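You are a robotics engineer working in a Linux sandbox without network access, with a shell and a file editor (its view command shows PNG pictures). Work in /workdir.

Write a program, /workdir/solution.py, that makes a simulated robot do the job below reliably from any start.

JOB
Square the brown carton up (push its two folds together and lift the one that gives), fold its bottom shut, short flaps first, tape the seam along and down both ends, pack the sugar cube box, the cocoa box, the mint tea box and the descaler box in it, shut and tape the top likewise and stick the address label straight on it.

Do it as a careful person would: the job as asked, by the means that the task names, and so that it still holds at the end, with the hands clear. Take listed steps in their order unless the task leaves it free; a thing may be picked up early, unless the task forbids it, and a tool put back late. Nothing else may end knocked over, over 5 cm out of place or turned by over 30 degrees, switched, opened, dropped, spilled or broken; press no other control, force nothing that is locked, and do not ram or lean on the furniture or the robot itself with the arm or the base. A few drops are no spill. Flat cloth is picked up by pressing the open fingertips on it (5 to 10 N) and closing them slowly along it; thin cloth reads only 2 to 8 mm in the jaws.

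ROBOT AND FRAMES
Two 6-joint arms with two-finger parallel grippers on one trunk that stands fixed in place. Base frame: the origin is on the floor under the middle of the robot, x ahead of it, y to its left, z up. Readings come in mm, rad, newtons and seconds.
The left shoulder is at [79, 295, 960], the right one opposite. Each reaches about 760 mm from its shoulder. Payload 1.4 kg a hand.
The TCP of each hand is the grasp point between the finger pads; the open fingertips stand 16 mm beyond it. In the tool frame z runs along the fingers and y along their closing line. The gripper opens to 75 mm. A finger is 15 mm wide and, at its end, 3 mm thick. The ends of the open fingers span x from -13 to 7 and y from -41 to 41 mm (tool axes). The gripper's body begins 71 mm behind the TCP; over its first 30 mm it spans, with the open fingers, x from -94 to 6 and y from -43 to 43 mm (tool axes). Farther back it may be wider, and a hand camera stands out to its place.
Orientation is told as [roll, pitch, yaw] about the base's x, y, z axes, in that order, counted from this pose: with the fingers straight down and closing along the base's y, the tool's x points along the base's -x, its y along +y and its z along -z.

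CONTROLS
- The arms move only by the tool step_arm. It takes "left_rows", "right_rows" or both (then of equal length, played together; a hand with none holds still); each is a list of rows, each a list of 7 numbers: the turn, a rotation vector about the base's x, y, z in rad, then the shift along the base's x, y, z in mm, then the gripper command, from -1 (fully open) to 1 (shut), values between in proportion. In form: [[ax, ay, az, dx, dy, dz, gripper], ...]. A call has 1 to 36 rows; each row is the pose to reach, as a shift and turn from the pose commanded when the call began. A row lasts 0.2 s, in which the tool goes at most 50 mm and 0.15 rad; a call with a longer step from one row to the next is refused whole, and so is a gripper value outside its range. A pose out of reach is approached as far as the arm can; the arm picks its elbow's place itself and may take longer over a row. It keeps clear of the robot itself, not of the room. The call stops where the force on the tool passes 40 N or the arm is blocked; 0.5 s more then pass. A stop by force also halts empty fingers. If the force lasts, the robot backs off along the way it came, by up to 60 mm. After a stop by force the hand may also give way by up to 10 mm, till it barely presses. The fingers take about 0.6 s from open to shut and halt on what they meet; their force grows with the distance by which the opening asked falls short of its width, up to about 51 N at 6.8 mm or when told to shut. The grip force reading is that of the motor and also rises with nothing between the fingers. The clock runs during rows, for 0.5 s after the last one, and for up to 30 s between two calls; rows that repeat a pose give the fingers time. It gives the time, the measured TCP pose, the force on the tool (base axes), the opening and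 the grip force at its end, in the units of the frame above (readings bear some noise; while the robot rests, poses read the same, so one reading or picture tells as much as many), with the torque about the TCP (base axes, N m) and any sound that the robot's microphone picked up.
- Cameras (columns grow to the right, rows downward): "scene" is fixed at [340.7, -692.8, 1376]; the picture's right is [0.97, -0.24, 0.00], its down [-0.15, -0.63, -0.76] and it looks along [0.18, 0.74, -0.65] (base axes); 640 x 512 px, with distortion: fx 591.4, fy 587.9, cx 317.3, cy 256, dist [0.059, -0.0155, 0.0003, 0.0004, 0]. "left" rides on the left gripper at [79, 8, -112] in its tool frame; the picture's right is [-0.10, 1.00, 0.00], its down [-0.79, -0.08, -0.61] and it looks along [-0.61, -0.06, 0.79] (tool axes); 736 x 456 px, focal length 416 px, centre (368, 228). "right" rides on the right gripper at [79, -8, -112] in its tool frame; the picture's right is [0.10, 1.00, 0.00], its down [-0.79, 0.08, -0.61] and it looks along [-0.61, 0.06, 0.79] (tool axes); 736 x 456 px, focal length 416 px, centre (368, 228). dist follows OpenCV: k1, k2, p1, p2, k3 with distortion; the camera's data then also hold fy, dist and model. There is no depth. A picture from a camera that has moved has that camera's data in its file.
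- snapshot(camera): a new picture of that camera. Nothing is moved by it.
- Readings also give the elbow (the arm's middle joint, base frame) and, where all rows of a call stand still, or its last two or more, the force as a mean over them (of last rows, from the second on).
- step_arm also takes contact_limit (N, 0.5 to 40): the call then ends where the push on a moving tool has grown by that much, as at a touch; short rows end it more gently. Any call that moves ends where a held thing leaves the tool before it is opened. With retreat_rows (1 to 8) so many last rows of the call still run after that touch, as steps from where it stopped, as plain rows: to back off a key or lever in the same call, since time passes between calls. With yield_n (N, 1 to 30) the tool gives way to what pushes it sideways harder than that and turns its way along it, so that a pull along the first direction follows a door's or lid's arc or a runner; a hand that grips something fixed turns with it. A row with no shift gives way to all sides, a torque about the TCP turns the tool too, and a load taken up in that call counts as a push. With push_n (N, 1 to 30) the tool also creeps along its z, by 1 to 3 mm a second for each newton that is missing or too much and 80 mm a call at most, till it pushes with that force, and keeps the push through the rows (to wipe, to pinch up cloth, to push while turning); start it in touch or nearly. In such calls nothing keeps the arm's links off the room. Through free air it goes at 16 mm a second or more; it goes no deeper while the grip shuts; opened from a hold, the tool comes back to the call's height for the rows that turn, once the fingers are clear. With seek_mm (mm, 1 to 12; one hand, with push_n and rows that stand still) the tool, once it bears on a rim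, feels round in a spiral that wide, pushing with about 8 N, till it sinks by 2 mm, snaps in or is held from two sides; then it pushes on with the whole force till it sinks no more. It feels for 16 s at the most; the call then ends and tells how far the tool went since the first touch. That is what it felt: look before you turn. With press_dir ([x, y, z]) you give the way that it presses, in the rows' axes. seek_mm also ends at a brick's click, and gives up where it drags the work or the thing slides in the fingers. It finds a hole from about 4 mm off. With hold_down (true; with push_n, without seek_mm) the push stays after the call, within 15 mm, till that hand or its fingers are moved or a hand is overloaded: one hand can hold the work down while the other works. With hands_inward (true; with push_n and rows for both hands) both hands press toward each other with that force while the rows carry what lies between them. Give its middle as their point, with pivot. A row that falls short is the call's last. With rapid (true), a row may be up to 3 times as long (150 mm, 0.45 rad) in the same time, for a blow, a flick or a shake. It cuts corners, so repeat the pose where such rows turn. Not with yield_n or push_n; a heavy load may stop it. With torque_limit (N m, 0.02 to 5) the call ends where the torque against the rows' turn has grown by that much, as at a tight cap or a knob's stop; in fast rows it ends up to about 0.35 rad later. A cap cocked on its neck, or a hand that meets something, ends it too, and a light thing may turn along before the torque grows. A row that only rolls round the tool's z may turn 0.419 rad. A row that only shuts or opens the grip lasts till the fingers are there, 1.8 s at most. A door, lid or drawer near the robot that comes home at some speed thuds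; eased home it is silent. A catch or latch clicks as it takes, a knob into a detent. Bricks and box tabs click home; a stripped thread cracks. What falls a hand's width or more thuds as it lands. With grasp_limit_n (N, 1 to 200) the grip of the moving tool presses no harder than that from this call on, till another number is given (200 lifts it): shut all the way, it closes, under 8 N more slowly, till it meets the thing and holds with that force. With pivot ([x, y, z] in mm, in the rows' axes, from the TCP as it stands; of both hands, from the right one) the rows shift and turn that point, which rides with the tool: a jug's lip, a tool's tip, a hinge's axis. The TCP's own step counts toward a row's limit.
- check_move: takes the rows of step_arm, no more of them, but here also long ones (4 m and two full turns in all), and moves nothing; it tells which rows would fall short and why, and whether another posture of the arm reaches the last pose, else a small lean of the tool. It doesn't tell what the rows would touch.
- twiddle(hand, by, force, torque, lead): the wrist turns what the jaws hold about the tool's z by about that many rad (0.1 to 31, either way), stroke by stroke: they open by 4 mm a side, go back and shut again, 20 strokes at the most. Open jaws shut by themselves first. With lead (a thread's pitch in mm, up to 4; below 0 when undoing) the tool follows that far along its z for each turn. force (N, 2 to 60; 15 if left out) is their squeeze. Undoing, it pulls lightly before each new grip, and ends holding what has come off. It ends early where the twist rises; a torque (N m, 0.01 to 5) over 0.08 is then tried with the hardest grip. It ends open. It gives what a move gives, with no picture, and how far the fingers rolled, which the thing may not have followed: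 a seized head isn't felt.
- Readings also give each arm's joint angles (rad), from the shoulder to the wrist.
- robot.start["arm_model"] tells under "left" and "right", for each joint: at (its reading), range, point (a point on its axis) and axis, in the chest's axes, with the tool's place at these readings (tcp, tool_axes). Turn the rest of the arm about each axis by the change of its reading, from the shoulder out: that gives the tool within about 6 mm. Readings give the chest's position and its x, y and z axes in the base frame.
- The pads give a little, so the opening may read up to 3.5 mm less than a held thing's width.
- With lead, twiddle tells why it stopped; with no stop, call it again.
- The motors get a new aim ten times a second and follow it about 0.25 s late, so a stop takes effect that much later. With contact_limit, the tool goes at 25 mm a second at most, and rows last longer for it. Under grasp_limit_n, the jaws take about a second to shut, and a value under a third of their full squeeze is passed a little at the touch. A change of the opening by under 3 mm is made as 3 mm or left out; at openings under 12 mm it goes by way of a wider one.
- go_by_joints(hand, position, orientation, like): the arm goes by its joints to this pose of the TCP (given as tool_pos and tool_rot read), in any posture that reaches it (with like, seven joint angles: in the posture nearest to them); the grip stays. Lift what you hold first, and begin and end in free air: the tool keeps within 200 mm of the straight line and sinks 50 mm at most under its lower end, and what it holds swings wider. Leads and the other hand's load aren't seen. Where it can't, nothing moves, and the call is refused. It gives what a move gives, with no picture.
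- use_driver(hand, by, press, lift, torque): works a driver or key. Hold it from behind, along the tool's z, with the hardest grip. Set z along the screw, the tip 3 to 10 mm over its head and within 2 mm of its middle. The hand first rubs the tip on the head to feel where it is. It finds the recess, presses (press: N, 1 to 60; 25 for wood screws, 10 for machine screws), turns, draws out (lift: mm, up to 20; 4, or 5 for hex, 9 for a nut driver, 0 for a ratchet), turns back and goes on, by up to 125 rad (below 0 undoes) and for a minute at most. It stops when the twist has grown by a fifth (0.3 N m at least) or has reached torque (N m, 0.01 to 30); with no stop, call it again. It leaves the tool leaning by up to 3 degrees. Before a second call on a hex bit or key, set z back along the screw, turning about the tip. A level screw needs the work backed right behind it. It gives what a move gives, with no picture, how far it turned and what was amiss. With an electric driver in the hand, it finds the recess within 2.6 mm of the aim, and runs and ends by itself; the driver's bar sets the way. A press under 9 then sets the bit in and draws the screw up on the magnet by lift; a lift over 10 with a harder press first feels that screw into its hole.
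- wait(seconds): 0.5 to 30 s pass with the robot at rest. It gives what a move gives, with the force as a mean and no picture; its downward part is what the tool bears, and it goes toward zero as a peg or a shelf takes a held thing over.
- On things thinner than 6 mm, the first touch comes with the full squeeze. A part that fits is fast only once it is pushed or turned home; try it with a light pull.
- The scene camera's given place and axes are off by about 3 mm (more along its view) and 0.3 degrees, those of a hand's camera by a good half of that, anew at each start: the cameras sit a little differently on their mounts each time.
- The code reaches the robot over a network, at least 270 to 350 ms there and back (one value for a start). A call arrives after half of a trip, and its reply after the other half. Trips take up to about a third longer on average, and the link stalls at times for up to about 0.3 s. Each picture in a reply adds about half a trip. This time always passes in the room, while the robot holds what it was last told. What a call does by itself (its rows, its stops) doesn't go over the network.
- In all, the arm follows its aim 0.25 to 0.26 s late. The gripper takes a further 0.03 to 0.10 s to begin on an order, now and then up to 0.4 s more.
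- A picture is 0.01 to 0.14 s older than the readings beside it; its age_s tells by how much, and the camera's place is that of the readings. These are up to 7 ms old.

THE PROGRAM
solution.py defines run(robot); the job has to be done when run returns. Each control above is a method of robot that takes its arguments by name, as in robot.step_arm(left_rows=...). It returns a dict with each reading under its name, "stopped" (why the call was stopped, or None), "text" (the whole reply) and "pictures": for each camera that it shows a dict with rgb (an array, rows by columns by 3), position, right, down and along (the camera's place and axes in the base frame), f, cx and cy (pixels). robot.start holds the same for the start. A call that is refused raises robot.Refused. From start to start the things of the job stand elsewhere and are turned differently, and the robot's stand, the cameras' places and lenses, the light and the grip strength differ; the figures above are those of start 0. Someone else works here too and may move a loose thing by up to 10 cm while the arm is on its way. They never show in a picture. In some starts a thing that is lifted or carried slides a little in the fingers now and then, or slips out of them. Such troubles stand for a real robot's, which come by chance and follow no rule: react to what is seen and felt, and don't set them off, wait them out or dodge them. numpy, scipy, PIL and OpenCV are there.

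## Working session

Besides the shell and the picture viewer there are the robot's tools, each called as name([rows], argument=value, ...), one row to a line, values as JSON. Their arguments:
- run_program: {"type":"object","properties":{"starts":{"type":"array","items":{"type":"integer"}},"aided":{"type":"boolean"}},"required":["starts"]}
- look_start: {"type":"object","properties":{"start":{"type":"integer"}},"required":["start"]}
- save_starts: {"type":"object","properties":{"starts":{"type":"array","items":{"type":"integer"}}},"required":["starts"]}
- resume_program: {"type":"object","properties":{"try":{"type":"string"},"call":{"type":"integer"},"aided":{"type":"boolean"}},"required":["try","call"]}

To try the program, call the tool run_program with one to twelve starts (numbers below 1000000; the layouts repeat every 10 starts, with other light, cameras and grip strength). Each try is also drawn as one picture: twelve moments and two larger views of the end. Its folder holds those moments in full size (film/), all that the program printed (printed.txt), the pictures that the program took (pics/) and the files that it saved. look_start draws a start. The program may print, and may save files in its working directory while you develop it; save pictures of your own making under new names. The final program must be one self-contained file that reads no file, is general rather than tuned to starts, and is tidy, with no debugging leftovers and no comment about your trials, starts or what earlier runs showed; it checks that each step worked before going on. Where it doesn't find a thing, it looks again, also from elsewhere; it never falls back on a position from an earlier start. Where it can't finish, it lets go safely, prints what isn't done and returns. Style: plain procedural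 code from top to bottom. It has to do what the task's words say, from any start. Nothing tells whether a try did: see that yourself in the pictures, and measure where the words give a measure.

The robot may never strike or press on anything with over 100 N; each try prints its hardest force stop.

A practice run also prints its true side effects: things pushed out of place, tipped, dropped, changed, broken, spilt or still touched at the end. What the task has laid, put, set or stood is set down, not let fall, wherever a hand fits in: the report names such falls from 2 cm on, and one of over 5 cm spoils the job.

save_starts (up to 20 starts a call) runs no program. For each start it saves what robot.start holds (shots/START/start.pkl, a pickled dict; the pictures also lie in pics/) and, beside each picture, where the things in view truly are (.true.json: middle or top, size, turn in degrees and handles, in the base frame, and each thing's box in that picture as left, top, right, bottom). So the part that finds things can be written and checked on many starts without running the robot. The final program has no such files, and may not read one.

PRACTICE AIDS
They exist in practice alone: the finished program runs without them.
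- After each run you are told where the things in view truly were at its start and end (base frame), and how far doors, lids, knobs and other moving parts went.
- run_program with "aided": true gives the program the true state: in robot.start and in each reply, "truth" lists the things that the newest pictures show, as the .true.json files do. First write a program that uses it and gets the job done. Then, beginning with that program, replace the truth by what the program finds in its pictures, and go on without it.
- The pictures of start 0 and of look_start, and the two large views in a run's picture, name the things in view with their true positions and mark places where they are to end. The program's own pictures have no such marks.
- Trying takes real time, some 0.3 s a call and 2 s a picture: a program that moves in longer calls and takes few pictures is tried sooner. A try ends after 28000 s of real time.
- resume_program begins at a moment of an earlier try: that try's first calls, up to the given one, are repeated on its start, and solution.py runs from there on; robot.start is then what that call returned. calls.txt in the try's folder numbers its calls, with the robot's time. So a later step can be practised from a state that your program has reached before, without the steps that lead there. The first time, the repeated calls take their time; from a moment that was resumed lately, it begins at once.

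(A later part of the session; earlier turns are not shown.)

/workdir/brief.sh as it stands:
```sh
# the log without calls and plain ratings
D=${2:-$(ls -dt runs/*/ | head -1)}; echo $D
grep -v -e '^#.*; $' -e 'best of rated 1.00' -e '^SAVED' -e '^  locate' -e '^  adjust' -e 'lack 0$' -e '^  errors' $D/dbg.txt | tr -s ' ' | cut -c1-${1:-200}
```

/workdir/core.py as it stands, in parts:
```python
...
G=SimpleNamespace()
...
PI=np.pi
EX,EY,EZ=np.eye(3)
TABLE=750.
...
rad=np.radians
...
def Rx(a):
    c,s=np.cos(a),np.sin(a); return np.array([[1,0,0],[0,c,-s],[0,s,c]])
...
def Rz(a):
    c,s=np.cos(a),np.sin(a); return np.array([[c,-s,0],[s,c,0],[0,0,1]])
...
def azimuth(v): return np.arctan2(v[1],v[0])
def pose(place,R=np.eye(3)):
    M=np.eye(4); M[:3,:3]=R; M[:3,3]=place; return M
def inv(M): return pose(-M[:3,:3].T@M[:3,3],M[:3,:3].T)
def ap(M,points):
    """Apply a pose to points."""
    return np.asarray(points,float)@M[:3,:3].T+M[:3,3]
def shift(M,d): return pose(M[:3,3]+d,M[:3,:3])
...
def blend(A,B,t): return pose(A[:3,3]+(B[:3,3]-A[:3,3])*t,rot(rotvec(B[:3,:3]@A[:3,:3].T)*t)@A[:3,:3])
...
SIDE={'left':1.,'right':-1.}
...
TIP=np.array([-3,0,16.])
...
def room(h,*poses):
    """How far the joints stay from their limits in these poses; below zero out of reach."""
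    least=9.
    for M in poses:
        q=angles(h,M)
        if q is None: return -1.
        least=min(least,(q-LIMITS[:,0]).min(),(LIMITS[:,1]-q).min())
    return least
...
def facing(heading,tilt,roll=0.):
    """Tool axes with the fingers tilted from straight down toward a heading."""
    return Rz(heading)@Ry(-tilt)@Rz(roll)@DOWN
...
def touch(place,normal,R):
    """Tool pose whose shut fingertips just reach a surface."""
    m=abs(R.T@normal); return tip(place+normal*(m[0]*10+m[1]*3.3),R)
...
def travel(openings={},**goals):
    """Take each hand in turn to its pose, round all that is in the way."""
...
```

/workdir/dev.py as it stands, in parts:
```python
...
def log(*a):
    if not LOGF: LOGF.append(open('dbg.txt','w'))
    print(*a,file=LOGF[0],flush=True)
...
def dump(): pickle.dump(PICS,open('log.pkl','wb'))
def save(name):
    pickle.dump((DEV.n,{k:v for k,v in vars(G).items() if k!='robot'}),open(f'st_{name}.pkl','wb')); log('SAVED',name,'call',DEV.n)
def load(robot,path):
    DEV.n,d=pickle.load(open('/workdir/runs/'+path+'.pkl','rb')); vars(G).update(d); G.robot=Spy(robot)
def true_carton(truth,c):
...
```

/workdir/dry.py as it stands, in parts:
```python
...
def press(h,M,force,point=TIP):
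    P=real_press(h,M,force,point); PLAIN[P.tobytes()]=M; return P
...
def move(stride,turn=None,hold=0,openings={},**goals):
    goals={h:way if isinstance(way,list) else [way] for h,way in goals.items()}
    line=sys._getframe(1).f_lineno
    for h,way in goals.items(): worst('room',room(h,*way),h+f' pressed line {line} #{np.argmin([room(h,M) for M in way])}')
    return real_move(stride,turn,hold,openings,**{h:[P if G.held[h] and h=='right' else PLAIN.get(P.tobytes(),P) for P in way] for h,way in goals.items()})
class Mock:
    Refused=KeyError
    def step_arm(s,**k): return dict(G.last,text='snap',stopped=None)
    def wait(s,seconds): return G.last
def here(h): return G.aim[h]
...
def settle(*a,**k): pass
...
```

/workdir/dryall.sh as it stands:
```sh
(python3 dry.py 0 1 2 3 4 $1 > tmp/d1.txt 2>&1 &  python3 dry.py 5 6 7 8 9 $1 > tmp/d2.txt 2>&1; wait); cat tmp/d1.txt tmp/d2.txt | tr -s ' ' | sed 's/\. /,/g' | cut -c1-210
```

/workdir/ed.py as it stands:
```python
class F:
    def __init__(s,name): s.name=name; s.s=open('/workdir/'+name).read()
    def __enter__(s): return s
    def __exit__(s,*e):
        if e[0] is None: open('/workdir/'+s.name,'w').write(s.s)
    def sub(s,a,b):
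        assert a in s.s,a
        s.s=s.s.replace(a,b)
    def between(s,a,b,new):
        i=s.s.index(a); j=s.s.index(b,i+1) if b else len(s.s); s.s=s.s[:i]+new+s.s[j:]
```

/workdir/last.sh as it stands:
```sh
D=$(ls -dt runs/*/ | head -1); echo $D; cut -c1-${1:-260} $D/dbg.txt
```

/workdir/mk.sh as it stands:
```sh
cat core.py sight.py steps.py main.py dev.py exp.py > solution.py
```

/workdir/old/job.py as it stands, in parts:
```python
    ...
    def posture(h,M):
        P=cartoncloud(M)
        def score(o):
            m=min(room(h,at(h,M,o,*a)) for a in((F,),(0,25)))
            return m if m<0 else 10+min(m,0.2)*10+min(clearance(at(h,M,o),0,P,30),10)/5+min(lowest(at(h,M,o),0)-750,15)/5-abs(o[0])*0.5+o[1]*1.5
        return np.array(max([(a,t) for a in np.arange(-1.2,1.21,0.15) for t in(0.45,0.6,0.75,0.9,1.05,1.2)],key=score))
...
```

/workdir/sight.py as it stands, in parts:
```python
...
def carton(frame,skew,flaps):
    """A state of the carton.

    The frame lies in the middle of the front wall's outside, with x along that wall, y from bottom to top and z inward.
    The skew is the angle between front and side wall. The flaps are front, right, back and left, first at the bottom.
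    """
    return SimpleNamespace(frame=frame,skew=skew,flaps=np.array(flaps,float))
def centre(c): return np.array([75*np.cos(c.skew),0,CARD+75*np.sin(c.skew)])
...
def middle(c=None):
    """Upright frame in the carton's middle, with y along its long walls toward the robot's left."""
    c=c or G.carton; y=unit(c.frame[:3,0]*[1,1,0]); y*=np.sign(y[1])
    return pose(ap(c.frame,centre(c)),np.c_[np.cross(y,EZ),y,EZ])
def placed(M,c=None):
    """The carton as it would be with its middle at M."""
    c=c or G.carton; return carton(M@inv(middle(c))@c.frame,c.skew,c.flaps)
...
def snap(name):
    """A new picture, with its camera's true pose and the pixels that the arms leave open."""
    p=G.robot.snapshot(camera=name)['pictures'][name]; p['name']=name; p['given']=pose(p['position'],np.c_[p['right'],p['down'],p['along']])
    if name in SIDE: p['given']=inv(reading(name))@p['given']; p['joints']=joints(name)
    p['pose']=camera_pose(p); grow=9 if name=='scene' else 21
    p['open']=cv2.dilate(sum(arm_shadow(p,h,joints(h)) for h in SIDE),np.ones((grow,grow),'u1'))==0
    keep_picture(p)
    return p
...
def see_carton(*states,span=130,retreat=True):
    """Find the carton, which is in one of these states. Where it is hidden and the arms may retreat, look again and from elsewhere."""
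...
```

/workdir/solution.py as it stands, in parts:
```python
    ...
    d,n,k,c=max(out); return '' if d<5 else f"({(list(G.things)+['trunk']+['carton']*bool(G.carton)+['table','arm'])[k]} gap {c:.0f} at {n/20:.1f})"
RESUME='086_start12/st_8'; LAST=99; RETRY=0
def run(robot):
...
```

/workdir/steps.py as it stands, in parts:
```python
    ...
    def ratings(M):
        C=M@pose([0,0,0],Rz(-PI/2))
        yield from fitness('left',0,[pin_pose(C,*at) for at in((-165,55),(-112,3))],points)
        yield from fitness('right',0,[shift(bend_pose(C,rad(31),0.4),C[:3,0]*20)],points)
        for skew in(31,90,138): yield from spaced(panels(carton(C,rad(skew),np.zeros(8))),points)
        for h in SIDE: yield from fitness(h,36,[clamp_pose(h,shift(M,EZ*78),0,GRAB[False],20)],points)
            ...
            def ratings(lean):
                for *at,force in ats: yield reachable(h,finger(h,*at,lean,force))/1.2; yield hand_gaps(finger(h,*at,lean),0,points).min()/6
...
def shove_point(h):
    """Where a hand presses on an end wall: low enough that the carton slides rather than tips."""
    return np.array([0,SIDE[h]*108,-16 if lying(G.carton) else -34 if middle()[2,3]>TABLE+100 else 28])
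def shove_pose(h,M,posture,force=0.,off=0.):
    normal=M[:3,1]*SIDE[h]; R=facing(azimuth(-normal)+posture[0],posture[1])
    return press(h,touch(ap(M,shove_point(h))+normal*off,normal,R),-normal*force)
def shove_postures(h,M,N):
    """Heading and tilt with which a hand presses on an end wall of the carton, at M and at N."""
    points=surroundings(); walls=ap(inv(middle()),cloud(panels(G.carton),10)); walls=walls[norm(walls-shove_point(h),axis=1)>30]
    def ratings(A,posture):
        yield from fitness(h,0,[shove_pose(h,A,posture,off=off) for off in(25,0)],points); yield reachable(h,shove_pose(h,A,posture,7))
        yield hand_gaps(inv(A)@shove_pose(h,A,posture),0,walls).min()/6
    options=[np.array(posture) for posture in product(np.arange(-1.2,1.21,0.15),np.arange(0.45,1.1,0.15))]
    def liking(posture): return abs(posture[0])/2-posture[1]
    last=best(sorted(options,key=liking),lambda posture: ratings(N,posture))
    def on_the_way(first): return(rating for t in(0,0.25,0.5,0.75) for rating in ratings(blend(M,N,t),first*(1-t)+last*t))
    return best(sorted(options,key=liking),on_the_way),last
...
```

```bash
cd /workdir; cat tmp/d1.txt | cut -c1-250; sh brief.sh | grep -v '^ carton' | tail -90
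```

```text
== layout 2 front 315.0
Traceback (most recent call last):
  File "/workdir/dry.py", line 84, in <module>
    if os.environ.get('FROM'): load(Mock(),os.environ['FROM']); G.robot=Mock(); first=int(os.environ['FROM'].split('_')[-1])+1
                               ~~~~^^^^^^^^^^^^^^^^^^^^^^^^^^^
  File "/workdir/dev.py", line 25, in load
    DEV.n,d=pickle.load(open('/workdir/runs/'+path+'.pkl','rb')); vars(G).update(d); G.robot=Spy(robot)
                                                                                             ~~~^^^^^^^
  File "/workdir/dev.py", line 9, in __init__
    def __init__(s,r): s.r=r; s.start=r.start; s.Refused=getattr(r,'Refused',KeyError)
                                      ^^^^^^^
AttributeError: 'Mock' object has no attribute 'start'
runs/087_start12/
== 9 tape the seam 1s 05:52:53
 SEE tape gun [ 627. -312. 779.] 45 err [-2. 7.4 0. ] 1.0
 route right 2 64 lack 0 
 SEE carton [489. -90. 877.] 143 sk 88 [43 96 41 96 0 0 0 0] err [-2.9 -0.4 0.7] -0.2 true sk 88 [ 44 98 43 100 0 0 0 0] tilt 0
 straddle [-0.9 47.9 44.7]
#264 t=706 R [ 612.8 -172.9 1072.4] e=[ 24. -24.5 23.6] F=[ 4.9 -3.4 -2.7] w=21.8; ['heard: rip']
 touch [-114.4 5.8]
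#265 t=709 R [ 614. -173.7 1101.3] e=[ 24.7 -25.3 14.9] F=[ 4.2 -2.9 -6.7] w=21.8; ['heard: rip, rip']
 corner [-114. 35.1] 6
 corner [-115.2 40.6] 6
 corner [-114.8 44.5] 6
 corner [-115.1 48.6] 6
 corner [-109.4 59.7] 6
#270 t=715 R [ 595.5 -156.1 1128.1] e=[ 2.1 -1.5 26.9] F=[ 4.9 -0.3 -1.4] w=21.8; ['heard: rip']
 corner [-80.6 63.6] 6
#271 t=721 R [ 528. -111.3 1127.2] e=[ 5.4 -0.1 63.2] F=[ 3.8 -0.1 3.7] w=21.8; ['heard: rip, rip, rip']
 route left 2 16 lack 0 
#274 t=738 R [ 393.8 -11.5 1105.8] e=[ 93.4 -62.9 86.1] F=[3.9 1.2 3.7] w=21.8; ['heard: rip, rip']
#275 t=745 R [ 307.3 48.5 1071. ] e=[ 6.6 -2.5 49.8] F=[ 0.2 -1.2 -2.6] w=21.8; ['heard: rip, rip, rip']
 corner [90.9 60.1] 6
 corner [96.4 60.2] 6
 corner [101.8 59.7] 6
#280 t=757 R [ 292.6 61. 1067.8] e=[ 4.4 -3.3 33.6] F=[-0.4 -2.5 -0.4] w=21.8; ['heard: rip']
 corner [106.6 59.5] 6
 corner [115.6 58.9] 6
 corner [125.9 38.5] 6
#283 t=764 R [ 286.6 66.6 1015. ] e=[-15.8 14. 10.7] F=[-3.7 2.9 -1.2] w=21.8; ['heard: rip, rip, rip']
 down 115.01859170530625 6.55188192240675
#285 t=769 R [ 314.1 45.5 1046.4] e=[-15.1 9.9 1.6] F=[-3.8 2.8 -8.1] w=21.8; ['heard: snap']
 route right 3 121 lack 17 (carton gap 8 at 2.6)
 SEE carton [491. -91. 877.] 144 sk 87 [90 90 90 90 0 0 0 0]
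== 10 lay the carton down 14s 05:55:04
 best of rated 0.96 @15 tumble.<locals>.holdable
 best of rated -1.34 @6 shove_postures.<locals>.on_the_way
 route left 1 4 lack 1 
 SEE carton [491. -91. 877.] 144 sk 87 [90 90 90 90 0 0 0 0] err [-2.3 0.5 0.7] 0.0 true sk 87 [ 90 98 90 100 1 0 0 0] tilt 0
 SEE carton [464. -34. 877.] 96 sk 87 [90 90 90 90 0 0 0 0]
 SEE carton [464. -34. 877.] 96 sk 87 [90 90 90 90 0 0 0 0] err [-2. 0.6 0.6] 0.2 true sk 87 [ 90 98 90 100 1 0 0 0] tilt 0
 SEE carton [464. -33. 877.] 95 sk 87 [90 90 90 90 0 0 0 0]
 SEE carton [464. -33. 877.] 95 sk 87 [90 90 90 90 0 0 0 0] err [-1.8 0.4 0.6] 0.1 true sk 87 [ 90 98 90 100 1 0 0 0] tilt 0
 SEE carton [464. -33. 877.] 95 sk 87 [90 90 90 90 0 0 0 0]
Traceback (most recent call last):
 File "solution.py", line 841, in tumble
 station(places(500,-30,middle()[2,3],[90]),holdable); M=middle()
 ~~~~~~~^^^^^^^^^^^^^^^^^^^^^^^^^^^^^^^^^^^^^^^^^^^^^
 File "solution.py", line 819, in station
 if min(ratings(middle()))<0.7: shove(best(options,ratings))
 ~~~~~^^^^^^^^^^^^^^^^^^^^^^^
 File "solution.py", line 816, in shove
 require(alike(middle(),N,25,0.17),'the carton does not slide to its place')
 ~~~~~~~^^^^^^^^^^^^^^^^^^^^^^^^^^^^^^^^^^^^^^^^^^^^^^^^^^^^^^^^^^^^^^^^^^^^
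 File "solution.py", line 21, in require
 if not condition: raise Trouble(complaint)
 ^^^^^^^^^^^^^^^^^^^^^^^^
<run_path>.Trouble: the carton does not slide to its place
```

```bash
cd /workdir; D=runs/087_start12; ls $D/film; awk '/== 10/,0' $D/dbg.txt | grep '^#' | sed -n '11,22p' | tr -s ' '| cut -c1-200; python3 - <<'E'
from PIL import Image
import glob
f=sorted(glob.glob('/workdir/runs/087_start12/film/*.png'))[6:12]
ims=[Image.open(x) for x in f]; print(ims[0].size)
w,h=ims[0].size; W=Image.new('RGB',(3*480,2*380))
for i,m in enumerate(ims): W.paste(m.resize((480,380)),(i%3*480,i//3*380))
W.save('/workdir/tmp/m.png')
E
```

```text
00_239s.png
01_289s.png
02_324s.png
03_386s.png
04_467s.png
05_524s.png
06_616s.png
07_681s.png
08_781s.png
09_857s.png
10_896s.png
11_935s.png
#314 t=870 R [ 484.3 -187.2 854.4] e=[ 4.3 -0.3 3.8] F=[-4.2 -0.7 0.7] w=0.0; 
#316 t=872 L [449.2 100.9 846.3] e=[-1.3 -0.6 -2.1] F=[2.4 1.9 1.2] w=0.0; R [ 479.1 -169.7 849.3] e=[ 0.7 0.3 -1.3] F=[ 6.5 -1.3 -0.8] w=0.0; 
#317 t=873 L [449.8 101.8 846.5] e=[-0.7 0.3 -1.9] F=[-4. -0.4 0.8] w=0.0; R [ 474.3 -170. 852.3] e=[-4.1 0. 1.7] F=[-1.7 -0.1 -1.5] w=0.0; 
#318 t=874 L [451.6 101.1 849. ] e=[ 1. -0.4 0.6] F=[-2. 0.1 -0.5] w=0.0; R [ 480. -169.6 855.5] e=[1.6 0.4 4.9] F=[-5.9 0. 0.6] w=0.0; 
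#319 t=876 R [ 480. -169.5 853.3] e=[1.6 0.5 2.7] F=[-1.1 -0.1 1.3] w=0.0; 
#320 t=878 L [454.6 87.7 855.3] e=[ 6.9 16.7 -7.8] F=[-2.4 5.6 0.2] w=0.0; R [ 471.7 -154.4 851.8] e=[ 2.1 -22.3 -10.6] F=[ 0.6 -7.2 0.4] w=0.0; 
#321 t=881 L [498.4 91.2 855.1] e=[ 6.6 19.6 -6.4] F=[-5.5 3.9 0.2] w=0.0; R [ 502.4 -152.3 853.4] e=[ 8.3 -25.3 -10.3] F=[-1.1 -5.6 -0.2] w=0.0; 
#322 t=884 L [501.5 123.4 850.3] e=[1.5 0. 2.1] F=[-4.5 -1.3 -0.2] w=0.0; R [ 501.3 -183.3 851.1] e=[1.4 0.4 0.5] F=[-5.6 1.3 -0.2] w=0.0; 
#323 t=890 L [ 235. 519.8 1007. ] e=[-0.7 0.9 0.5] F=[3.6 2.8 1.4] w=0.0; 
#324 t=896 R [ 234.8 -529. 1004.5] e=[ 1.8 -0.9 -2.3] F=[ 2.8 -2.9 2. ] w=0.0; 
#326 t=902 L [451.1 120.8 850.8] e=[1.4 1.4 2.5] F=[-0.1 0. 1.6] w=0.0; 
#327 t=908 R [ 479.2 -187.4 850.1] e=[ 0.5 -1.1 -0.6] F=[-4. 1.2 0.1] w=0.0; 
(640, 400)
```

View /workdir/tmp/m.png

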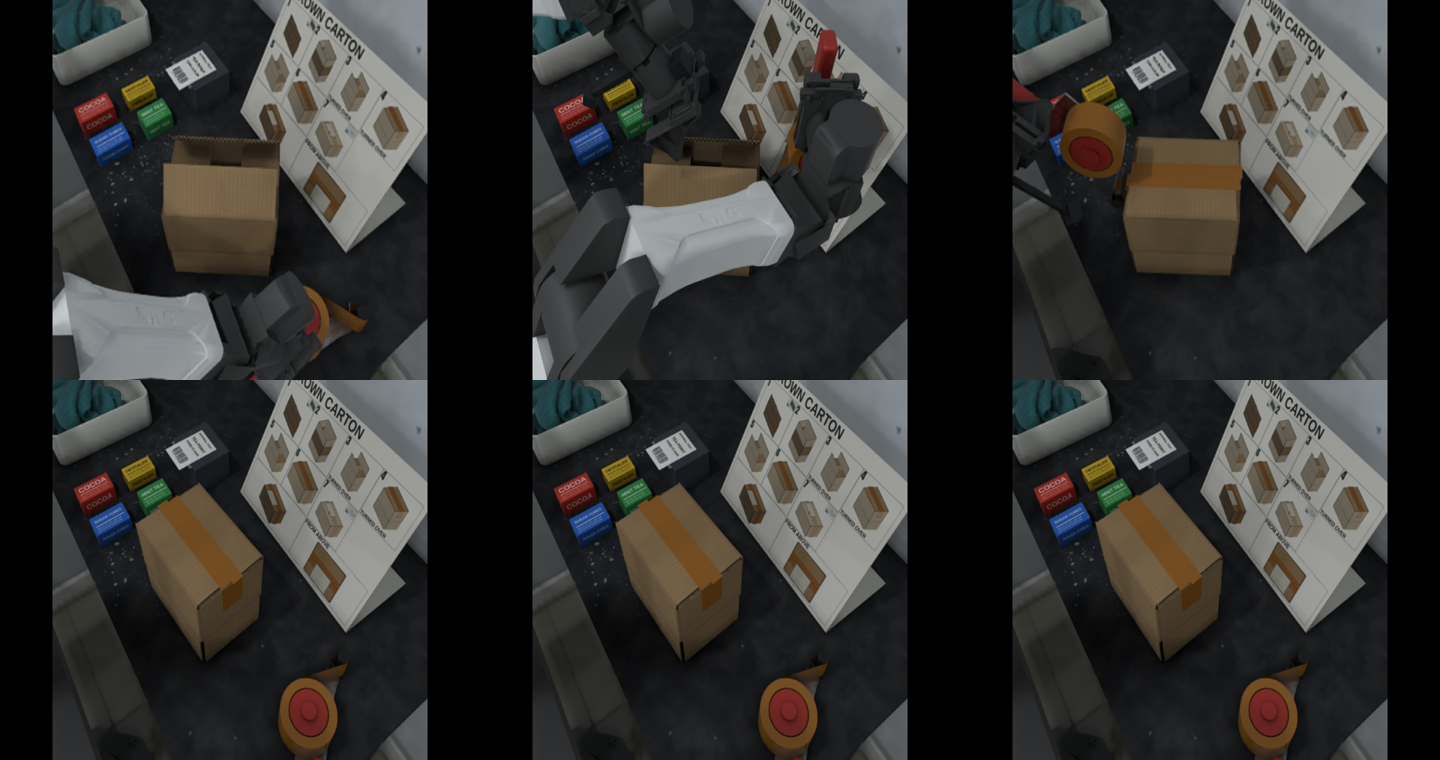

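```bash
cd /workdir; grep SAVED runs/087_start12/dbg.txt; cp exp.py runner.py; cat > exp.py <<'E'
def tell(tag):
    p=snap('scene'); t=true_carton(DEV.truth,G.carton)
    if t: log('T',tag,ap(t.frame,centre(t)),'up',t.frame[:3,1]*100,'len',t.frame[:3,0]*100,np.degrees(t.flaps[4:]),[ap(here(h),TIP) for h in SIDE])
def run(robot):
    DEV.keep=1
    try:
        load(robot,'087_start12/st_9'); DEV.n=0
        G.carton=placed(pose([464,-33,877],Rz(rad(5)))); see_carton(G.carton); M=middle(); N=shift(M,EX*40)
        ends={h:shove_postures(h,M,N) for h in SIDE}; log(ends)
        def both(*stages): return {h:[shove_pose(h,blend(M,N,t),ends[h][0]*(1-t)+ends[h][1]*t,*how) for t,*how in stages] for h in SIDE}
        travel({'left':0,'right':0},**{h:way[0] for h,way in both((0,0,25)).items()})
        move(12,**both((0,0,8))); settle('left','right'); tell('free'); move(5,hold=1,**both((0,),(0,7))); tell('grip')
        for t in(0.25,0.5,0.75,1): move(5,hold=1,**both((t,7))); tell(t)
        move(5,hold=1,**both((1,14))); tell('hard')
        for t in(1.3,1.6): move(5,hold=1,**both((t,14))); tell(t)
        move(8,**both((1.6,),(1.6,0,25))); tell('off')
    except Exception: log(traceback.format_exc(limit=-4))
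    dump()
E
sh mk.sh; tail -3 runs/087_start12/calls.txt
```

```text
SAVED 9 call 301
336 928.5 s step_arm
337 934.7 s step_arm
338 935.0 s snapshot
```

resume_program(try="087_start12", call=338, aided=true)

```text
start 12: the program ran to its end; ended at 977 s after 26 calls; force stops 0; side effects: none; picture: runs/088_start12/film.png
truly, at the start (base frame, mm): brown carton middle [455.0, 44.0, 752.0], turned -90.0 degrees; sugar cube box middle [360.0, 244.0, 768.0], turned 0.0 degrees; brown carton inside top [410.0, 44.0, 828.0], turned -90.0 degrees; cocoa box middle [360.0, 344.0, 770.0], turned 0.0 degrees; mint tea box middle [485.0, 244.0, 770.0], turned 0.0 degrees; descaler box middle [485.0, 344.0, 765.0], turned 0.0 degrees; address label middle [614.0, 269.0, 825.0], turned -90.0 degrees; brown carton front bottom flap middle [366.0, 44.0, 752.0], turned to 0.0 degrees (shut 90.0, open 0.0); brown carton left bottom flap middle [370.0, 74.0, 758.0], turned to 0.0 degrees (shut 90.0, open 0.0); brown carton back bottom flap middle [366.0, -106.0, 761.0], turned to 0.0 degrees (shut 90.0, open 0.0); brown carton right bottom flap middle [370.0, -136.0, 754.0], turned to -0.0 degrees (shut 90.0, open 0.0); brown carton left wall middle [455.0, 74.0, 758.0], turned to 2.0 degrees (shut 90.0, open 0.0); brown carton back wall middle [455.0, -106.0, 761.0], turned to 178.0 degrees (shut 90.0, open 0.0); brown carton right wall middle [455.0, -136.0, 754.0], turned to 2.0 degrees (shut 90.0, open 0.0); brown carton left top flap middle [540.0, 74.0, 758.0], turned to 0.0 degrees (shut 90.0, open 0.0); brown carton front top flap middle [544.0, 44.0, 752.0], turned to 0.0 degrees (shut 90.0, open 0.0)
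truly, at the end (base frame, mm): brown carton middle [390.0, -37.0, 876.0], turned -85.0 degrees; sugar cube box middle [360.0, 244.0, 768.0], turned 0.0 degrees; brown carton inside top [467.0, -30.0, 921.0], turned -85.0 degrees; cocoa box middle [360.0, 344.0, 770.0], turned 0.0 degrees; mint tea box middle [485.0, 244.0, 770.0], turned 0.0 degrees; descaler box middle [485.0, 344.0, 765.0], turned 0.0 degrees; address label middle [614.0, 269.0, 825.0], turned -90.0 degrees; brown carton left wall middle [458.0, 73.0, 876.0], turned to 87.4 degrees (shut 90.0, open 0.0); brown carton right wall middle [476.0, -140.0, 876.0], turned to 87.4 degrees (shut 90.0, open 0.0); brown carton right top flap middle [476.0, -140.0, 792.0], turned to -0.0 degrees (shut 90.0, open 0.0); brown carton left bottom flap middle [459.0, 35.0, 917.0], turned to 99.9 degrees (shut 90.0, open 0.0); brown carton right bottom flap middle [474.0, -102.0, 918.0], turned to 97.7 degrees (shut 90.0, open 0.0); brown carton back wall middle [544.0, -30.0, 876.0], turned to 92.6 degrees (shut 90.0, open 0.0); brown carton back top flap middle [543.0, -30.0, 788.0], turned to 0.6 degrees (shut 90.0, open 0.0); brown carton back bottom flap middle [506.0, -34.0, 927.0], turned to 90.2 degrees (shut 90.0, open 0.0); red tape gun middle [495.0, -379.0, 779.0], turned 45.0 degrees
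truly, parts that move: brown carton front bottom flap turns from 90 (shut) to 0 (open) degrees: 0 at the start, 0 to 90.6 on the way, 90.4 at the end; brown carton left bottom flap turns from 90 (shut) to 0 (open) degrees: 0 at the start, 0 to 100.2 on the way, 99.9 at the end; brown carton back bottom flap turns from 90 (shut) to 0 (open) degrees: 0 at the start, 0 to 90.5 on the way, 90.2 at the end; brown carton right bottom flap turns from 90 (shut) to 0 (open) degrees: -0 at the start, -0 to 97.8 on the way, 97.7 at the end; brown carton left wall turns from 90 (shut) to 0 (open) degrees: 2 at the start, 2 to 87.6 on the way, 87.4 at the end; brown carton back wall turns from 90 (shut) to 0 (open) degrees: 178 at the start, 92.4 to 178 on the way, 92.6 at the end; brown carton right wall turns from 90 (shut) to 0 (open) degrees: 2 at the start, 2 to 87.6 on the way, 87.4 at the end; brown carton left top flap turns from 90 (shut) to 0 (open) degrees: 0 at the start, 0 to 0 on the way, -0 at the end
```

```bash
cd /workdir; sh last.sh | grep -v '^#' | tr -s ' ' | tail -14
```

```text
 best of rated 1.00 @None shove_postures.<locals>.on_the_way
 best of rated 1.00 @2 shove_postures.<locals>.<lambda>
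 best of rated 1.00 @2 shove_postures.<locals>.on_the_way
{'left': (array([-0., 1.]), array([-0., 1.])), 'right': (array([-0. , 0.9]), array([-0. , 0.9]))}
T free [466. -33.3 876.4] up [ -0.1 -0.4 -100. ] len [ 8.8 -99.6 0.4] [ 0.6 -0. 0. 0. ] [array([453.5, 87. , 843.3]), array([ 476.1, -154.2, 843.5])]
T grip [465.8 -34. 876.5] up [ -0.4 -0.3 -100. ] len [ 9.3 -99.6 0.3] [ 0.6 -0. 0. 0. ] [array([456.1, 73. , 850.1]), array([ 470. , -139.3, 841.4])]
T 0.25 [465.7 -33.6 876.5] up [ -0.1 -0.2 -100. ] len [ 9.4 -99.6 0.2] [ 0.6 -0. 0. 0. ] [array([466.2, 74.1, 848.8]), array([ 480. , -138.6, 843.7])]
T 0.5 [465.4 -33.8 876.5] up [ -0.1 -0.4 -100. ] len [ 9.8 -99.5 0.4] [ 0.6 -0. 0. 0. ] [array([475.3, 74.6, 847.8]), array([ 490.7, -137.6, 843.6])]
T 0.75 [465.5 -34.5 876.5] up [ -0.1 -0.4 -100. ] len [ 10. -99.5 0.3] [ 0.6 -0. 0. 0. ] [array([485.5, 74.3, 847.9]), array([ 499.5, -137.7, 844. ])]
T 1 [465.5 -34.5 876.5] up [ -0.1 -0.4 -100. ] len [ 10. -99.5 0.3] [ 0.6 -0. 0. 0. ] [array([495.3, 74.8, 847.9]), array([ 509.3, -137.7, 843.4])]
T hard [466.5 -34.5 876.5] up [ -0.1 -0.3 -100. ] len [ 9. -99.6 0.3] [ 0.6 -0. 0. 0. ] [array([498.6, 72.3, 850.7]), array([ 506.4, -135.4, 843. ])]
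T 1.3 [466.5 -34.5 876.5] up [ -0.1 -0.3 -100. ] len [ 9. -99.6 0.3] [ 0.6 -0. 0. 0. ] [array([508.3, 72.8, 849.7]), array([ 517.5, -134.4, 843.6])]
T 1.6 [467. -33.7 876.5] up [ -0. -0.2 -100. ] len [ 8.7 -99.6 0.2] [ 0.6 -0. 0. 0. ] [array([520.2, 73. , 848.5]), array([ 527.9, -133.4, 843. ])]
T off [466.9 -33.7 876.4] up [ 0.1 -0.1 -100. ] len [ 8.6 -99.6 0.1] [ 0. -0. 0. 0.] [array([512.2, 105.1, 839. ]), array([ 535.8, -171.7, 840.2])]
```

```bash
cd /workdir; cat > exp.py <<'E'
def tell():
    p=snap('scene'); t=true_carton(DEV.truth,G.carton); G.carton=carton(t.frame,t.skew,G.carton.flaps); M=middle(); G.carton=placed(pose([*M[:2,3],877],M[:3,:3]),carton(pose(t.frame[:3,3],Rz(azimuth(t.frame[:3,0]))@Rx(-PI/2)),t.skew,G.carton.flaps))
    return M
def run(robot):
    DEV.keep=1
    try:
        load(robot,'087_start12/st_9'); DEV.n=0
        G.carton=placed(pose([464,-33,877],Rz(rad(5)))); see_carton(G.carton); sign=1; first=True
        for head,tilt,roll,w in((0,1.3,0,0),(0,1.57,0,0),(0,1.0,0,30),(0.5,1.0,0,0),(0.9,0.6,0,0),(0,0.5,0,0),(0.4,1.4,1.57,0),(0.4,1.4,-1.57,0),(0.0,1.0,1.2,0),(0.0,1.0,-1.2,0)):
            M=middle(); N=shift(M,M[:3,0]*25*sign)
            def P(h,A,force=0.,off=0.):
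                n=A[:3,1]*SIDE[h]; R=facing(azimuth(-n)+head*SIDE[h],tilt,roll*SIDE[h])
                return press(h,touch(ap(A,[0,SIDE[h]*(108+off),10]),n,R),-n*force)
            if min(room(h,P(h,M,0,25),P(h,M,7),P(h,N,7)) for h in SIDE)<0.02: log('T',head,tilt,roll,w,'unreachable'); continue
            if first: travel({'left':w,'right':w},**{h:P(h,M,0,30) for h in SIDE}); first=False
            else: move(25,0.14,openings={'left':w,'right':w},**{h:P(h,M,0,30) for h in SIDE})
            move(12,hold=1,**{h:[P(h,M,0,4),P(h,M,7)] for h in SIDE}); A=tell(); move(6,hold=1,**{h:P(h,N,7) for h in SIDE}); B=tell()
            log('T',head,tilt,roll,w,'moved',ap(inv(A),B[:3,3])*sign,'normal in tool',here('left')[:3,:3].T@-M[:3,1]*100)
            if abs(B[0,3]-A[0,3])>10: sign=-sign
            move(12,**{h:[P(h,N),P(h,N,0,30)] for h in SIDE})
    except Exception: log(traceback.format_exc(limit=-4))
    dump()
E
sh mk.sh
```

```text
(no output)
```

resume_program(try="087_start12", call=338, aided=true)

```text
start 12: the program ran to its end; ended at 1006 s after 38 calls; force stops 0; side effects: none; picture: runs/089_start12/film.png
truly, at the start (base frame, mm): brown carton middle [455.0, 44.0, 752.0], turned -90.0 degrees; sugar cube box middle [360.0, 244.0, 768.0], turned 0.0 degrees; brown carton inside top [410.0, 44.0, 828.0], turned -90.0 degrees; cocoa box middle [360.0, 344.0, 770.0], turned 0.0 degrees; mint tea box middle [485.0, 244.0, 770.0], turned 0.0 degrees; descaler box middle [485.0, 344.0, 765.0], turned 0.0 degrees; address label middle [614.0, 269.0, 825.0], turned -90.0 degrees; brown carton front bottom flap middle [366.0, 44.0, 752.0], turned to 0.0 degrees (shut 90.0, open 0.0); brown carton left bottom flap middle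 [370.0, 74.0, 758.0], turned to 0.0 degrees (shut 90.0, open 0.0); brown carton back bottom flap middle [366.0, -106.0, 761.0], turned to 0.0 degrees (shut 90.0, open 0.0); brown carton right bottom flap middle [370.0, -136.0, 754.0], turned to -0.0 degrees (shut 90.0, open 0.0); brown carton left wall middle [455.0, 74.0, 758.0], turned to 2.0 degrees (shut 90.0, open 0.0); brown carton back wall middle [455.0, -106.0, 761.0], turned to 178.0 degrees (shut 90.0, open 0.0); brown carton right wall middle [455.0, -136.0, 754.0], turned to 2.0 degrees (shut 90.0, open 0.0); brown carton left top flap middle [540.0, 74.0, 758.0], turned to 0.0 degrees (shut 90.0, open 0.0); brown carton front top flap middle [544.0, 44.0, 752.0], turned to 0.0 degrees (shut 90.0, open 0.0)
truly, at the end (base frame, mm): brown carton middle [395.0, -41.0, 876.0], turned -86.0 degrees; sugar cube box middle [360.0, 244.0, 768.0], turned 0.0 degrees; brown carton inside top [472.0, -36.0, 921.0], turned -86.0 degrees; cocoa box middle [360.0, 344.0, 770.0], turned 0.0 degrees; mint tea box middle [485.0, 244.0, 770.0], turned 0.0 degrees; descaler box middle [485.0, 344.0, 765.0], turned 0.0 degrees; address label middle [614.0, 269.0, 825.0], turned -90.0 degrees; brown carton right wall middle [479.0, -146.0, 876.0], turned to 87.4 degrees (shut 90.0, open 0.0); brown carton left wall middle [465.0, 68.0, 876.0], turned to 87.4 degrees (shut 90.0, open 0.0); brown carton left bottom flap middle [466.0, 30.0, 917.0], turned to 99.9 degrees (shut 90.0, open 0.0); brown carton right bottom flap middle [478.0, -108.0, 918.0], turned to 97.7 degrees (shut 90.0, open 0.0); brown carton right top flap middle [479.0, -146.0, 792.0], turned to -0.0 degrees (shut 90.0, open 0.0); brown carton back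 bottom flap middle [511.0, -40.0, 927.0], turned to 90.1 degrees (shut 90.0, open 0.0); brown carton back wall middle [549.0, -37.0, 876.0], turned to 92.6 degrees (shut 90.0, open 0.0); brown carton front bottom flap middle [433.0, -38.0, 927.0], turned to 90.3 degrees (shut 90.0, open 0.0); brown carton back top flap middle [548.0, -37.0, 788.0], turned to 0.7 degrees (shut 90.0, open 0.0)
truly, parts that move: brown carton front bottom flap turns from 90 (shut) to 0 (open) degrees: 0 at the start, 0 to 90.4 on the way, 90.3 at the end; brown carton left bottom flap turns from 90 (shut) to 0 (open) degrees: 0 at the start, 0 to 99.9 on the way, 99.9 at the end; brown carton back bottom flap turns from 90 (shut) to 0 (open) degrees: 0 at the start, 0 to 90.3 on the way, 90.1 at the end; brown carton right bottom flap turns from 90 (shut) to 0 (open) degrees: -0 at the start, -0 to 97.7 on the way, 97.7 at the end; brown carton left wall turns from 90 (shut) to 0 (open) degrees: 2 at the start, 2 to 87.4 on the way, 87.4 at the end; brown carton back wall turns from 90 (shut) to 0 (open) degrees: 178 at the start, 92.6 to 178 on the way, 92.6 at the end; brown carton right wall turns from 90 (shut) to 0 (open) degrees: 2 at the start, 2 to 87.4 on the way, 87.4 at the end; brown carton left top flap turns from 90 (shut) to 0 (open) degrees: 0 at the start, 0 to 0 on the way, 0 at the end
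```

```bash
cd /workdir; sh last.sh | grep -v '^#' | tr -s ' ' | tail -14
```

```text
runs/089_start12/
 carton ['scene'] [0. 0.3] [ 0.2 -0.3] seen 1.00 agree 0.93 doubt 0.3 cover 49191
 SEE carton [464. -33. 877.] 95 sk 87 [90 90 90 90 0 0 0 0]
T 0 1.3 0 0 unreachable
T 0 1.57 0 0 unreachable
T 0 1.0 0 30 moved [ 0. 0.4 -0. ] normal in tool [-51. 2. 86.]
T 0.5 1.0 0 0 moved [23. 1.6 -0.2] normal in tool [-45.4 -46.1 76.3]
T 0.9 0.6 0 0 moved [20.3 1.7 -0. ] normal in tool [-48.8 -78.3 38.5]
T 0 0.5 0 0 moved [23.2 0.8 -0. ] normal in tool [-86.2 0.7 50.7]
T 0.4 1.4 1.57 0 moved [21.1 -0.9 0.1] normal in tool [ 38.9 -15.1 90.9]
T 0.4 1.4 -1.57 0 unreachable
T 0.0 1.0 1.2 0 moved [0. 0.1 0. ] normal in tool [-19. -48.1 85.6]
T 0.0 1.0 -1.2 0 unreachable
```

```bash
cd /workdir; python3 - <<'E'
from ed import F
with F('exp.py') as f:
    f.sub("((0,1.3,0,0),(0,1.57,0,0),(0,1.0,0,30),(0.5,1.0,0,0),(0.9,0.6,0,0),(0,0.5,0,0),(0.4,1.4,1.57,0),(0.4,1.4,-1.57,0),(0.0,1.0,1.2,0),(0.0,1.0,-1.2,0))","((0,0.75,0,0),(0,0.88,0,0),(0.25,1.0,0,0),(0.5,1.0,0,0),(0.5,0.8,0,0),(0.75,1.05,0,0),(0.75,0.8,0,0),(1.0,1.05,0,0),(1.0,0.8,0,0),(0.5,1.2,0,0),(0.3,0.75,0,0))")
    f.sub("(108+off),10]","(108+off),-30]")
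    f.between("            log('T',head,tilt,roll,w,'moved'","    except Exception","""            move(6,hold=1,**{h:P(h,M,7) for h in SIDE}); C=tell()
            log('T',head,tilt,'moved',ap(inv(A),B[:3,3])[0].round(),ap(inv(B),C[:3,3])[0].round(),'normal in tool',*[here(h)[:3,:3].T@-M[:3,1]*100*SIDE[h] for h in SIDE])
            move(12,**{h:[P(h,M),P(h,M,0,30)] for h in SIDE})
""")
E
sh mk.sh
```

```text
(no output)
```

resume_program(try="087_start12", call=338, aided=true)

```text
start 12: the program ran to its end; ended at 1075 s after 90 calls; force stops 0; side effects: none; picture: runs/090_start12/film.png
truly, at the start (base frame, mm): brown carton middle [455.0, 44.0, 752.0], turned -90.0 degrees; sugar cube box middle [360.0, 244.0, 768.0], turned 0.0 degrees; brown carton inside top [410.0, 44.0, 828.0], turned -90.0 degrees; cocoa box middle [360.0, 344.0, 770.0], turned 0.0 degrees; mint tea box middle [485.0, 244.0, 770.0], turned 0.0 degrees; descaler box middle [485.0, 344.0, 765.0], turned 0.0 degrees; address label middle [614.0, 269.0, 825.0], turned -90.0 degrees; brown carton front bottom flap middle [366.0, 44.0, 752.0], turned to 0.0 degrees (shut 90.0, open 0.0); brown carton left bottom flap middle [370.0, 74.0, 758.0], turned to 0.0 degrees (shut 90.0, open 0.0); brown carton back bottom flap middle [366.0, -106.0, 761.0], turned to 0.0 degrees (shut 90.0, open 0.0); brown carton right bottom flap middle [370.0, -136.0, 754.0], turned to -0.0 degrees (shut 90.0, open 0.0); brown carton left wall middle [455.0, 74.0, 758.0], turned to 2.0 degrees (shut 90.0, open 0.0); brown carton back wall middle [455.0, -106.0, 761.0], turned to 178.0 degrees (shut 90.0, open 0.0); brown carton right wall middle [455.0, -136.0, 754.0], turned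 to 2.0 degrees (shut 90.0, open 0.0); brown carton left top flap middle [540.0, 74.0, 758.0], turned to 0.0 degrees (shut 90.0, open 0.0); brown carton front top flap middle [544.0, 44.0, 752.0], turned to 0.0 degrees (shut 90.0, open 0.0)
truly, at the end (base frame, mm): brown carton middle [441.0, -48.0, 876.0], turned -87.0 degrees; sugar cube box middle [360.0, 244.0, 768.0], turned 0.0 degrees; brown carton inside top [518.0, -44.0, 921.0], turned -87.0 degrees; cocoa box middle [360.0, 344.0, 770.0], turned 0.0 degrees; mint tea box middle [485.0, 244.0, 770.0], turned 0.0 degrees; descaler box middle [485.0, 344.0, 765.0], turned 0.0 degrees; address label middle [614.0, 269.0, 825.0], turned -90.0 degrees; brown carton right wall middle [524.0, -154.0, 876.0], turned to 87.4 degrees (shut 90.0, open 0.0); brown carton left wall middle [512.0, 60.0, 876.0], turned to 87.4 degrees (shut 90.0, open 0.0); brown carton right top flap middle [524.0, -154.0, 792.0], turned to -0.0 degrees (shut 90.0, open 0.0); brown carton right bottom flap middle [523.0, -116.0, 918.0], turned to 97.6 degrees (shut 90.0, open 0.0); brown carton left bottom flap middle [512.0, 22.0, 917.0], turned to 99.8 degrees (shut 90.0, open 0.0); brown carton front bottom flap middle [479.0, -46.0, 927.0], turned to 90.2 degrees (shut 90.0, open 0.0); red tape gun middle [495.0, -379.0, 779.0], turned 45.0 degrees; brown carton back bottom flap middle [557.0, -48.0, 927.0], turned to 89.7 degrees (shut 90.0, open 0.0); brown carton back wall middle [595.0, -46.0, 876.0], turned to 92.6 degrees (shut 90.0, open 0.0)
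truly, parts that move: brown carton front bottom flap turns from 90 (shut) to 0 (open) degrees: 0 at the start, 0 to 90.4 on the way, 90.2 at the end; brown carton left bottom flap turns from 90 (shut) to 0 (open) degrees: 0 at the start, 0 to 99.9 on the way, 99.8 at the end; brown carton back bottom flap turns from 90 (shut) to 0 (open) degrees: 0 at the start, 0 to 90.3 on the way, 89.7 at the end; brown carton right bottom flap turns from 90 (shut) to 0 (open) degrees: -0 at the start, -0 to 97.7 on the way, 97.6 at the end; brown carton left wall turns from 90 (shut) to 0 (open) degrees: 2 at the start, 2 to 87.4 on the way, 87.4 at the end; brown carton back wall turns from 90 (shut) to 0 (open) degrees: 178 at the start, 92.6 to 178 on the way, 92.6 at the end; brown carton right wall turns from 90 (shut) to 0 (open) degrees: 2 at the start, 2 to 87.4 on the way, 87.4 at the end; brown carton left top flap turns from 90 (shut) to 0 (open) degrees: 0 at the start, 0 to 0 on the way, 0 at the end
```

```bash
cd /workdir; sh last.sh | grep -v '^#' | tr -s ' ' | tail -12
```

```text
 SEE carton [464. -33. 877.] 95 sk 87 [90 90 90 90 0 0 0 0]
T 0 0.75 moved 0.0 -0.0 normal in tool [-70.8 1.6 70.6] [-69.9 2. 71.5]
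T 0 0.88 moved 0.0 0.0 normal in tool [-61. 1.5 79.2] [-60.2 2.4 79.8]
T 0.25 1.0 moved 0.0 0.0 normal in tool [-50.4 -22.6 83.4] [-48.4 25.4 83.7]
T 0.5 1.0 moved 24.0 -17.0 normal in tool [-46. -46.5 75.6] [-44. 47.9 76. ]
T 0.5 0.8 moved 21.0 -19.0 normal in tool [-58.3 -45.7 67.1] [-57.4 49.3 65.4]
T 0.75 1.05 moved 25.0 -22.0 normal in tool [-34.5 -67.1 65.6] [-32.8 68.1 65.5]
T 0.75 0.8 moved 25.0 -24.0 normal in tool [-48.4 -68.1 55. ] [-46.6 69.5 54.8]
T 1.0 1.05 moved 25.0 -22.0 normal in tool [-25.3 -82.6 50.4] [-24. 84.9 47. ]
T 1.0 0.8 moved 25.0 -22.0 normal in tool [-34. -85. 40.3] [-32.5 86.4 38.5]
T 0.5 1.2 moved 23.0 -1.0 normal in tool [-30.5 -46.2 83.3] [-28.8 47.3 83.3]
T 0.3 0.75 moved 24.0 -20.0 normal in tool [-66.5 -27.8 69.3] [-66.4 31.1 68. ]
```

```bash
cd /workdir; cp runner.py exp.py; python3 - <<'E'
from ed import F
with F('steps.py') as f:
    f.sub('''    """Heading and tilt with which a hand presses on an end wall of the carton, at M and at N."""''','''    """Heading and tilt with which a hand presses on an end wall of the carton, at M and at N. Its fingertips only grip aslant."""''')
    f.sub("    def ratings(A,posture):\n","    def ratings(A,posture):\n        yield (abs(posture[0])-0.5)/0.2\n")
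    f.sub("product(np.arange(-1.2,1.21,0.15),np.arange(0.45,1.1,0.15))","product(np.outer([1,-1],np.arange(0.6,1.3,0.1)).ravel()*SIDE[h],np.arange(0.45,1.2,0.12))")
    f.sub("return abs(posture[0])/2-posture[1]","return abs(posture[0])/2-posture[1]-np.sign(posture[0])*SIDE[h]")
with F('exp.py') as f: f.sub("RESUME='086_start12/st_8'","RESUME='087_start12/st_9'")
with F('dry.py') as f: f.sub("    Refused=KeyError\n","    Refused=KeyError; start=None\n")
E
sh mk.sh; FROM=087_start12/st_9 python3 dry.py 2 -a | cut -c1-250
```

```text
== layout 2 front 315.0
  lay the carton down: -> [480. -20.] 90 4s ['thing -3.39 right tape gun tcp[ 541. -176.  847.] at[ 497. -302.  808.] tool[  95.  -13. -102.]'] ['-0.33 @17 shove_postures'] 
  stand the carton up: -> [425. -40.] 118 6s  ['0.19 @17 shove_postures', '0.47 @7 shove_postures', '0.47 @7 shove_postures'] 
  splay the short top flaps: -> [425. -40.] 118 1s   
  pack the sugar cube box: -> [425. -40.] 118 1s   
  pack the cocoa box: -> [425. -40.] 118 2s   
  pack the mint tea box: -> [425. -40.] 118 2s   
  pack the descaler box: -> [425. -40.] 118 1s   
  fold the short top flaps: -> [425. -40.] 118 2s   
  fold the far long flap: -> [ 505. -115.] 135 11s   
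  fold the near long flap: -> [ 505. -115.] 135 2s   
  turn the tape gun: -> [ 505. -115.] 135 0s   
  tape the seam: -> [ 505. -115.] 135 6s ['room -0.02 right pressed line 355 #0', 'arms -5.13 L[ 11. -14.  63.] R[  4. 191. 154.]']  
  put the tape gun back: -> [ 505. -115.] 135 1s   
  stick the label on: -> [ 505. -115.] 135 3s   
```

```bash
cd /workdir; python3 - <<'E'
from ed import F
with F('steps.py') as f:
    f.between("def shove_point(h):","def shove_pose(","def shove_point(h): return np.array([0,SIDE[h]*108,8 if middle()[2,3]>TABLE+65 else 28])\n")
E
sh mk.sh; UPTO='stand the carton up' FROM=087_start12/st_9 python3 dry.py 2 -a | cut -c1-250; (sh dryall.sh > tmp/dall.txt 2>&1 &)
```

```text
== layout 2 front 315.0
  lay the carton down: -> [480. -20.] 90 4s   
  stand the carton up: -> [425. -40.] 118 4s   
```

resume_program(try="087_start12", call=301, aided=true)

```text
start 12: the program ran to its end; ended at 1050 s after 82 calls; force stops 0; side effects: none; picture: runs/091_start12/film.png
truly, at the start (base frame, mm): brown carton middle [455.0, 44.0, 752.0], turned -90.0 degrees; sugar cube box middle [360.0, 244.0, 768.0], turned 0.0 degrees; brown carton inside top [410.0, 44.0, 828.0], turned -90.0 degrees; cocoa box middle [360.0, 344.0, 770.0], turned 0.0 degrees; mint tea box middle [485.0, 244.0, 770.0], turned 0.0 degrees; descaler box middle [485.0, 344.0, 765.0], turned 0.0 degrees; address label middle [614.0, 269.0, 825.0], turned -90.0 degrees; brown carton front bottom flap middle [366.0, 44.0, 752.0], turned to 0.0 degrees (shut 90.0, open 0.0); brown carton left bottom flap middle [370.0, 74.0, 758.0], turned to 0.0 degrees (shut 90.0, open 0.0); brown carton back bottom flap middle [366.0, -106.0, 761.0],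 turned to 0.0 degrees (shut 90.0, open 0.0); brown carton right bottom flap middle [370.0, -136.0, 754.0], turned to -0.0 degrees (shut 90.0, open 0.0); brown carton left wall middle [455.0, 74.0, 758.0], turned to 2.0 degrees (shut 90.0, open 0.0); brown carton back wall middle [455.0, -106.0, 761.0], turned to 178.0 degrees (shut 90.0, open 0.0); brown carton right wall middle [455.0, -136.0, 754.0], turned to 2.0 degrees (shut 90.0, open 0.0); brown carton left top flap middle [540.0, 74.0, 758.0], turned to 0.0 degrees (shut 90.0, open 0.0); brown carton front top flap middle [544.0, 44.0, 752.0], turned to 0.0 degrees (shut 90.0, open 0.0)
truly, at the end (base frame, mm): brown carton middle [494.0, 2.0, 802.0], turned -62.0 degrees; sugar cube box middle [363.0, 156.0, 768.0], turned 7.0 degrees; cocoa box middle [360.0, 344.0, 770.0], turned 0.0 degrees; mint tea box middle [485.0, 244.0, 770.0], turned 0.0 degrees; descaler box middle [485.0, 344.0, 765.0], turned 0.0 degrees; address label middle [614.0, 269.0, 825.0], turned -90.0 degrees; brown carton left top flap middle [360.0, 89.0, 863.0], turned to -68.8 degrees (shut 90.0, open 0.0); brown carton left wall middle [378.0, 58.0, 802.0], turned to 87.4 degrees (shut 90.0, open 0.0); brown carton left bottom flap middle [397.0, 26.0, 761.0], turned to 97.5 degrees (shut 90.0, open 0.0); brown carton front bottom flap middle [460.0, -16.0, 752.0], turned to 90.3 degrees (shut 90.0, open 0.0); label feeder middle [640.0, 269.0, 787.0], turned -90.0 degrees; brown carton front top flap middle [494.0, 2.0, 891.0], turned to -0.1 degrees (shut 90.0, open 0.0); brown carton back wall middle [361.0, -75.0, 802.0], turned to 92.6 degrees (shut 90.0, open 0.0); brown carton back top flap middle [361.0, -75.0, 891.0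], turned to 0.8 degrees (shut 90.0, open 0.0); brown carton right bottom flap middle [458.0, -98.0, 760.0], turned to 96.4 degrees (shut 90.0, open 0.0); teal t-shirt middle [438.0, 592.0, 799.0], its own corners (two of the hem, then the upper outer ends) [[445.0, 500.0, 758.0], [420.0, 603.0, 757.0], [562.0, 512.0, 767.0], [378.0, 525.0, 756.0]], the middle of its top edge [469.0, 701.0, 759.0], 12% lying open
truly, parts that move: brown carton front bottom flap turns from 90 (shut) to 0 (open) degrees: 0 at the start, 0 to 90.6 on the way, 90.3 at the end; brown carton left bottom flap turns from 90 (shut) to 0 (open) degrees: 0 at the start, 0 to 100.2 on the way, 97.5 at the end; brown carton back bottom flap turns from 90 (shut) to 0 (open) degrees: 0 at the start, 0 to 90.5 on the way, 90.3 at the end; brown carton right bottom flap turns from 90 (shut) to 0 (open) degrees: -0 at the start, -0 to 97.8 on the way, 96.4 at the end; brown carton left wall turns from 90 (shut) to 0 (open) degrees: 2 at the start, 2 to 87.6 on the way, 87.4 at the end; brown carton back wall turns from 90 (shut) to 0 (open) degrees: 178 at the start, 92.4 to 178 on the way, 92.6 at the end; brown carton right wall turns from 90 (shut) to 0 (open) degrees: 2 at the start, 2 to 87.6 on the way, 87.4 at the end; brown carton left top flap turns from 90 (shut) to 0 (open) degrees: 0 at the start, -117 to 0 on the way, -68.8 at the end
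```

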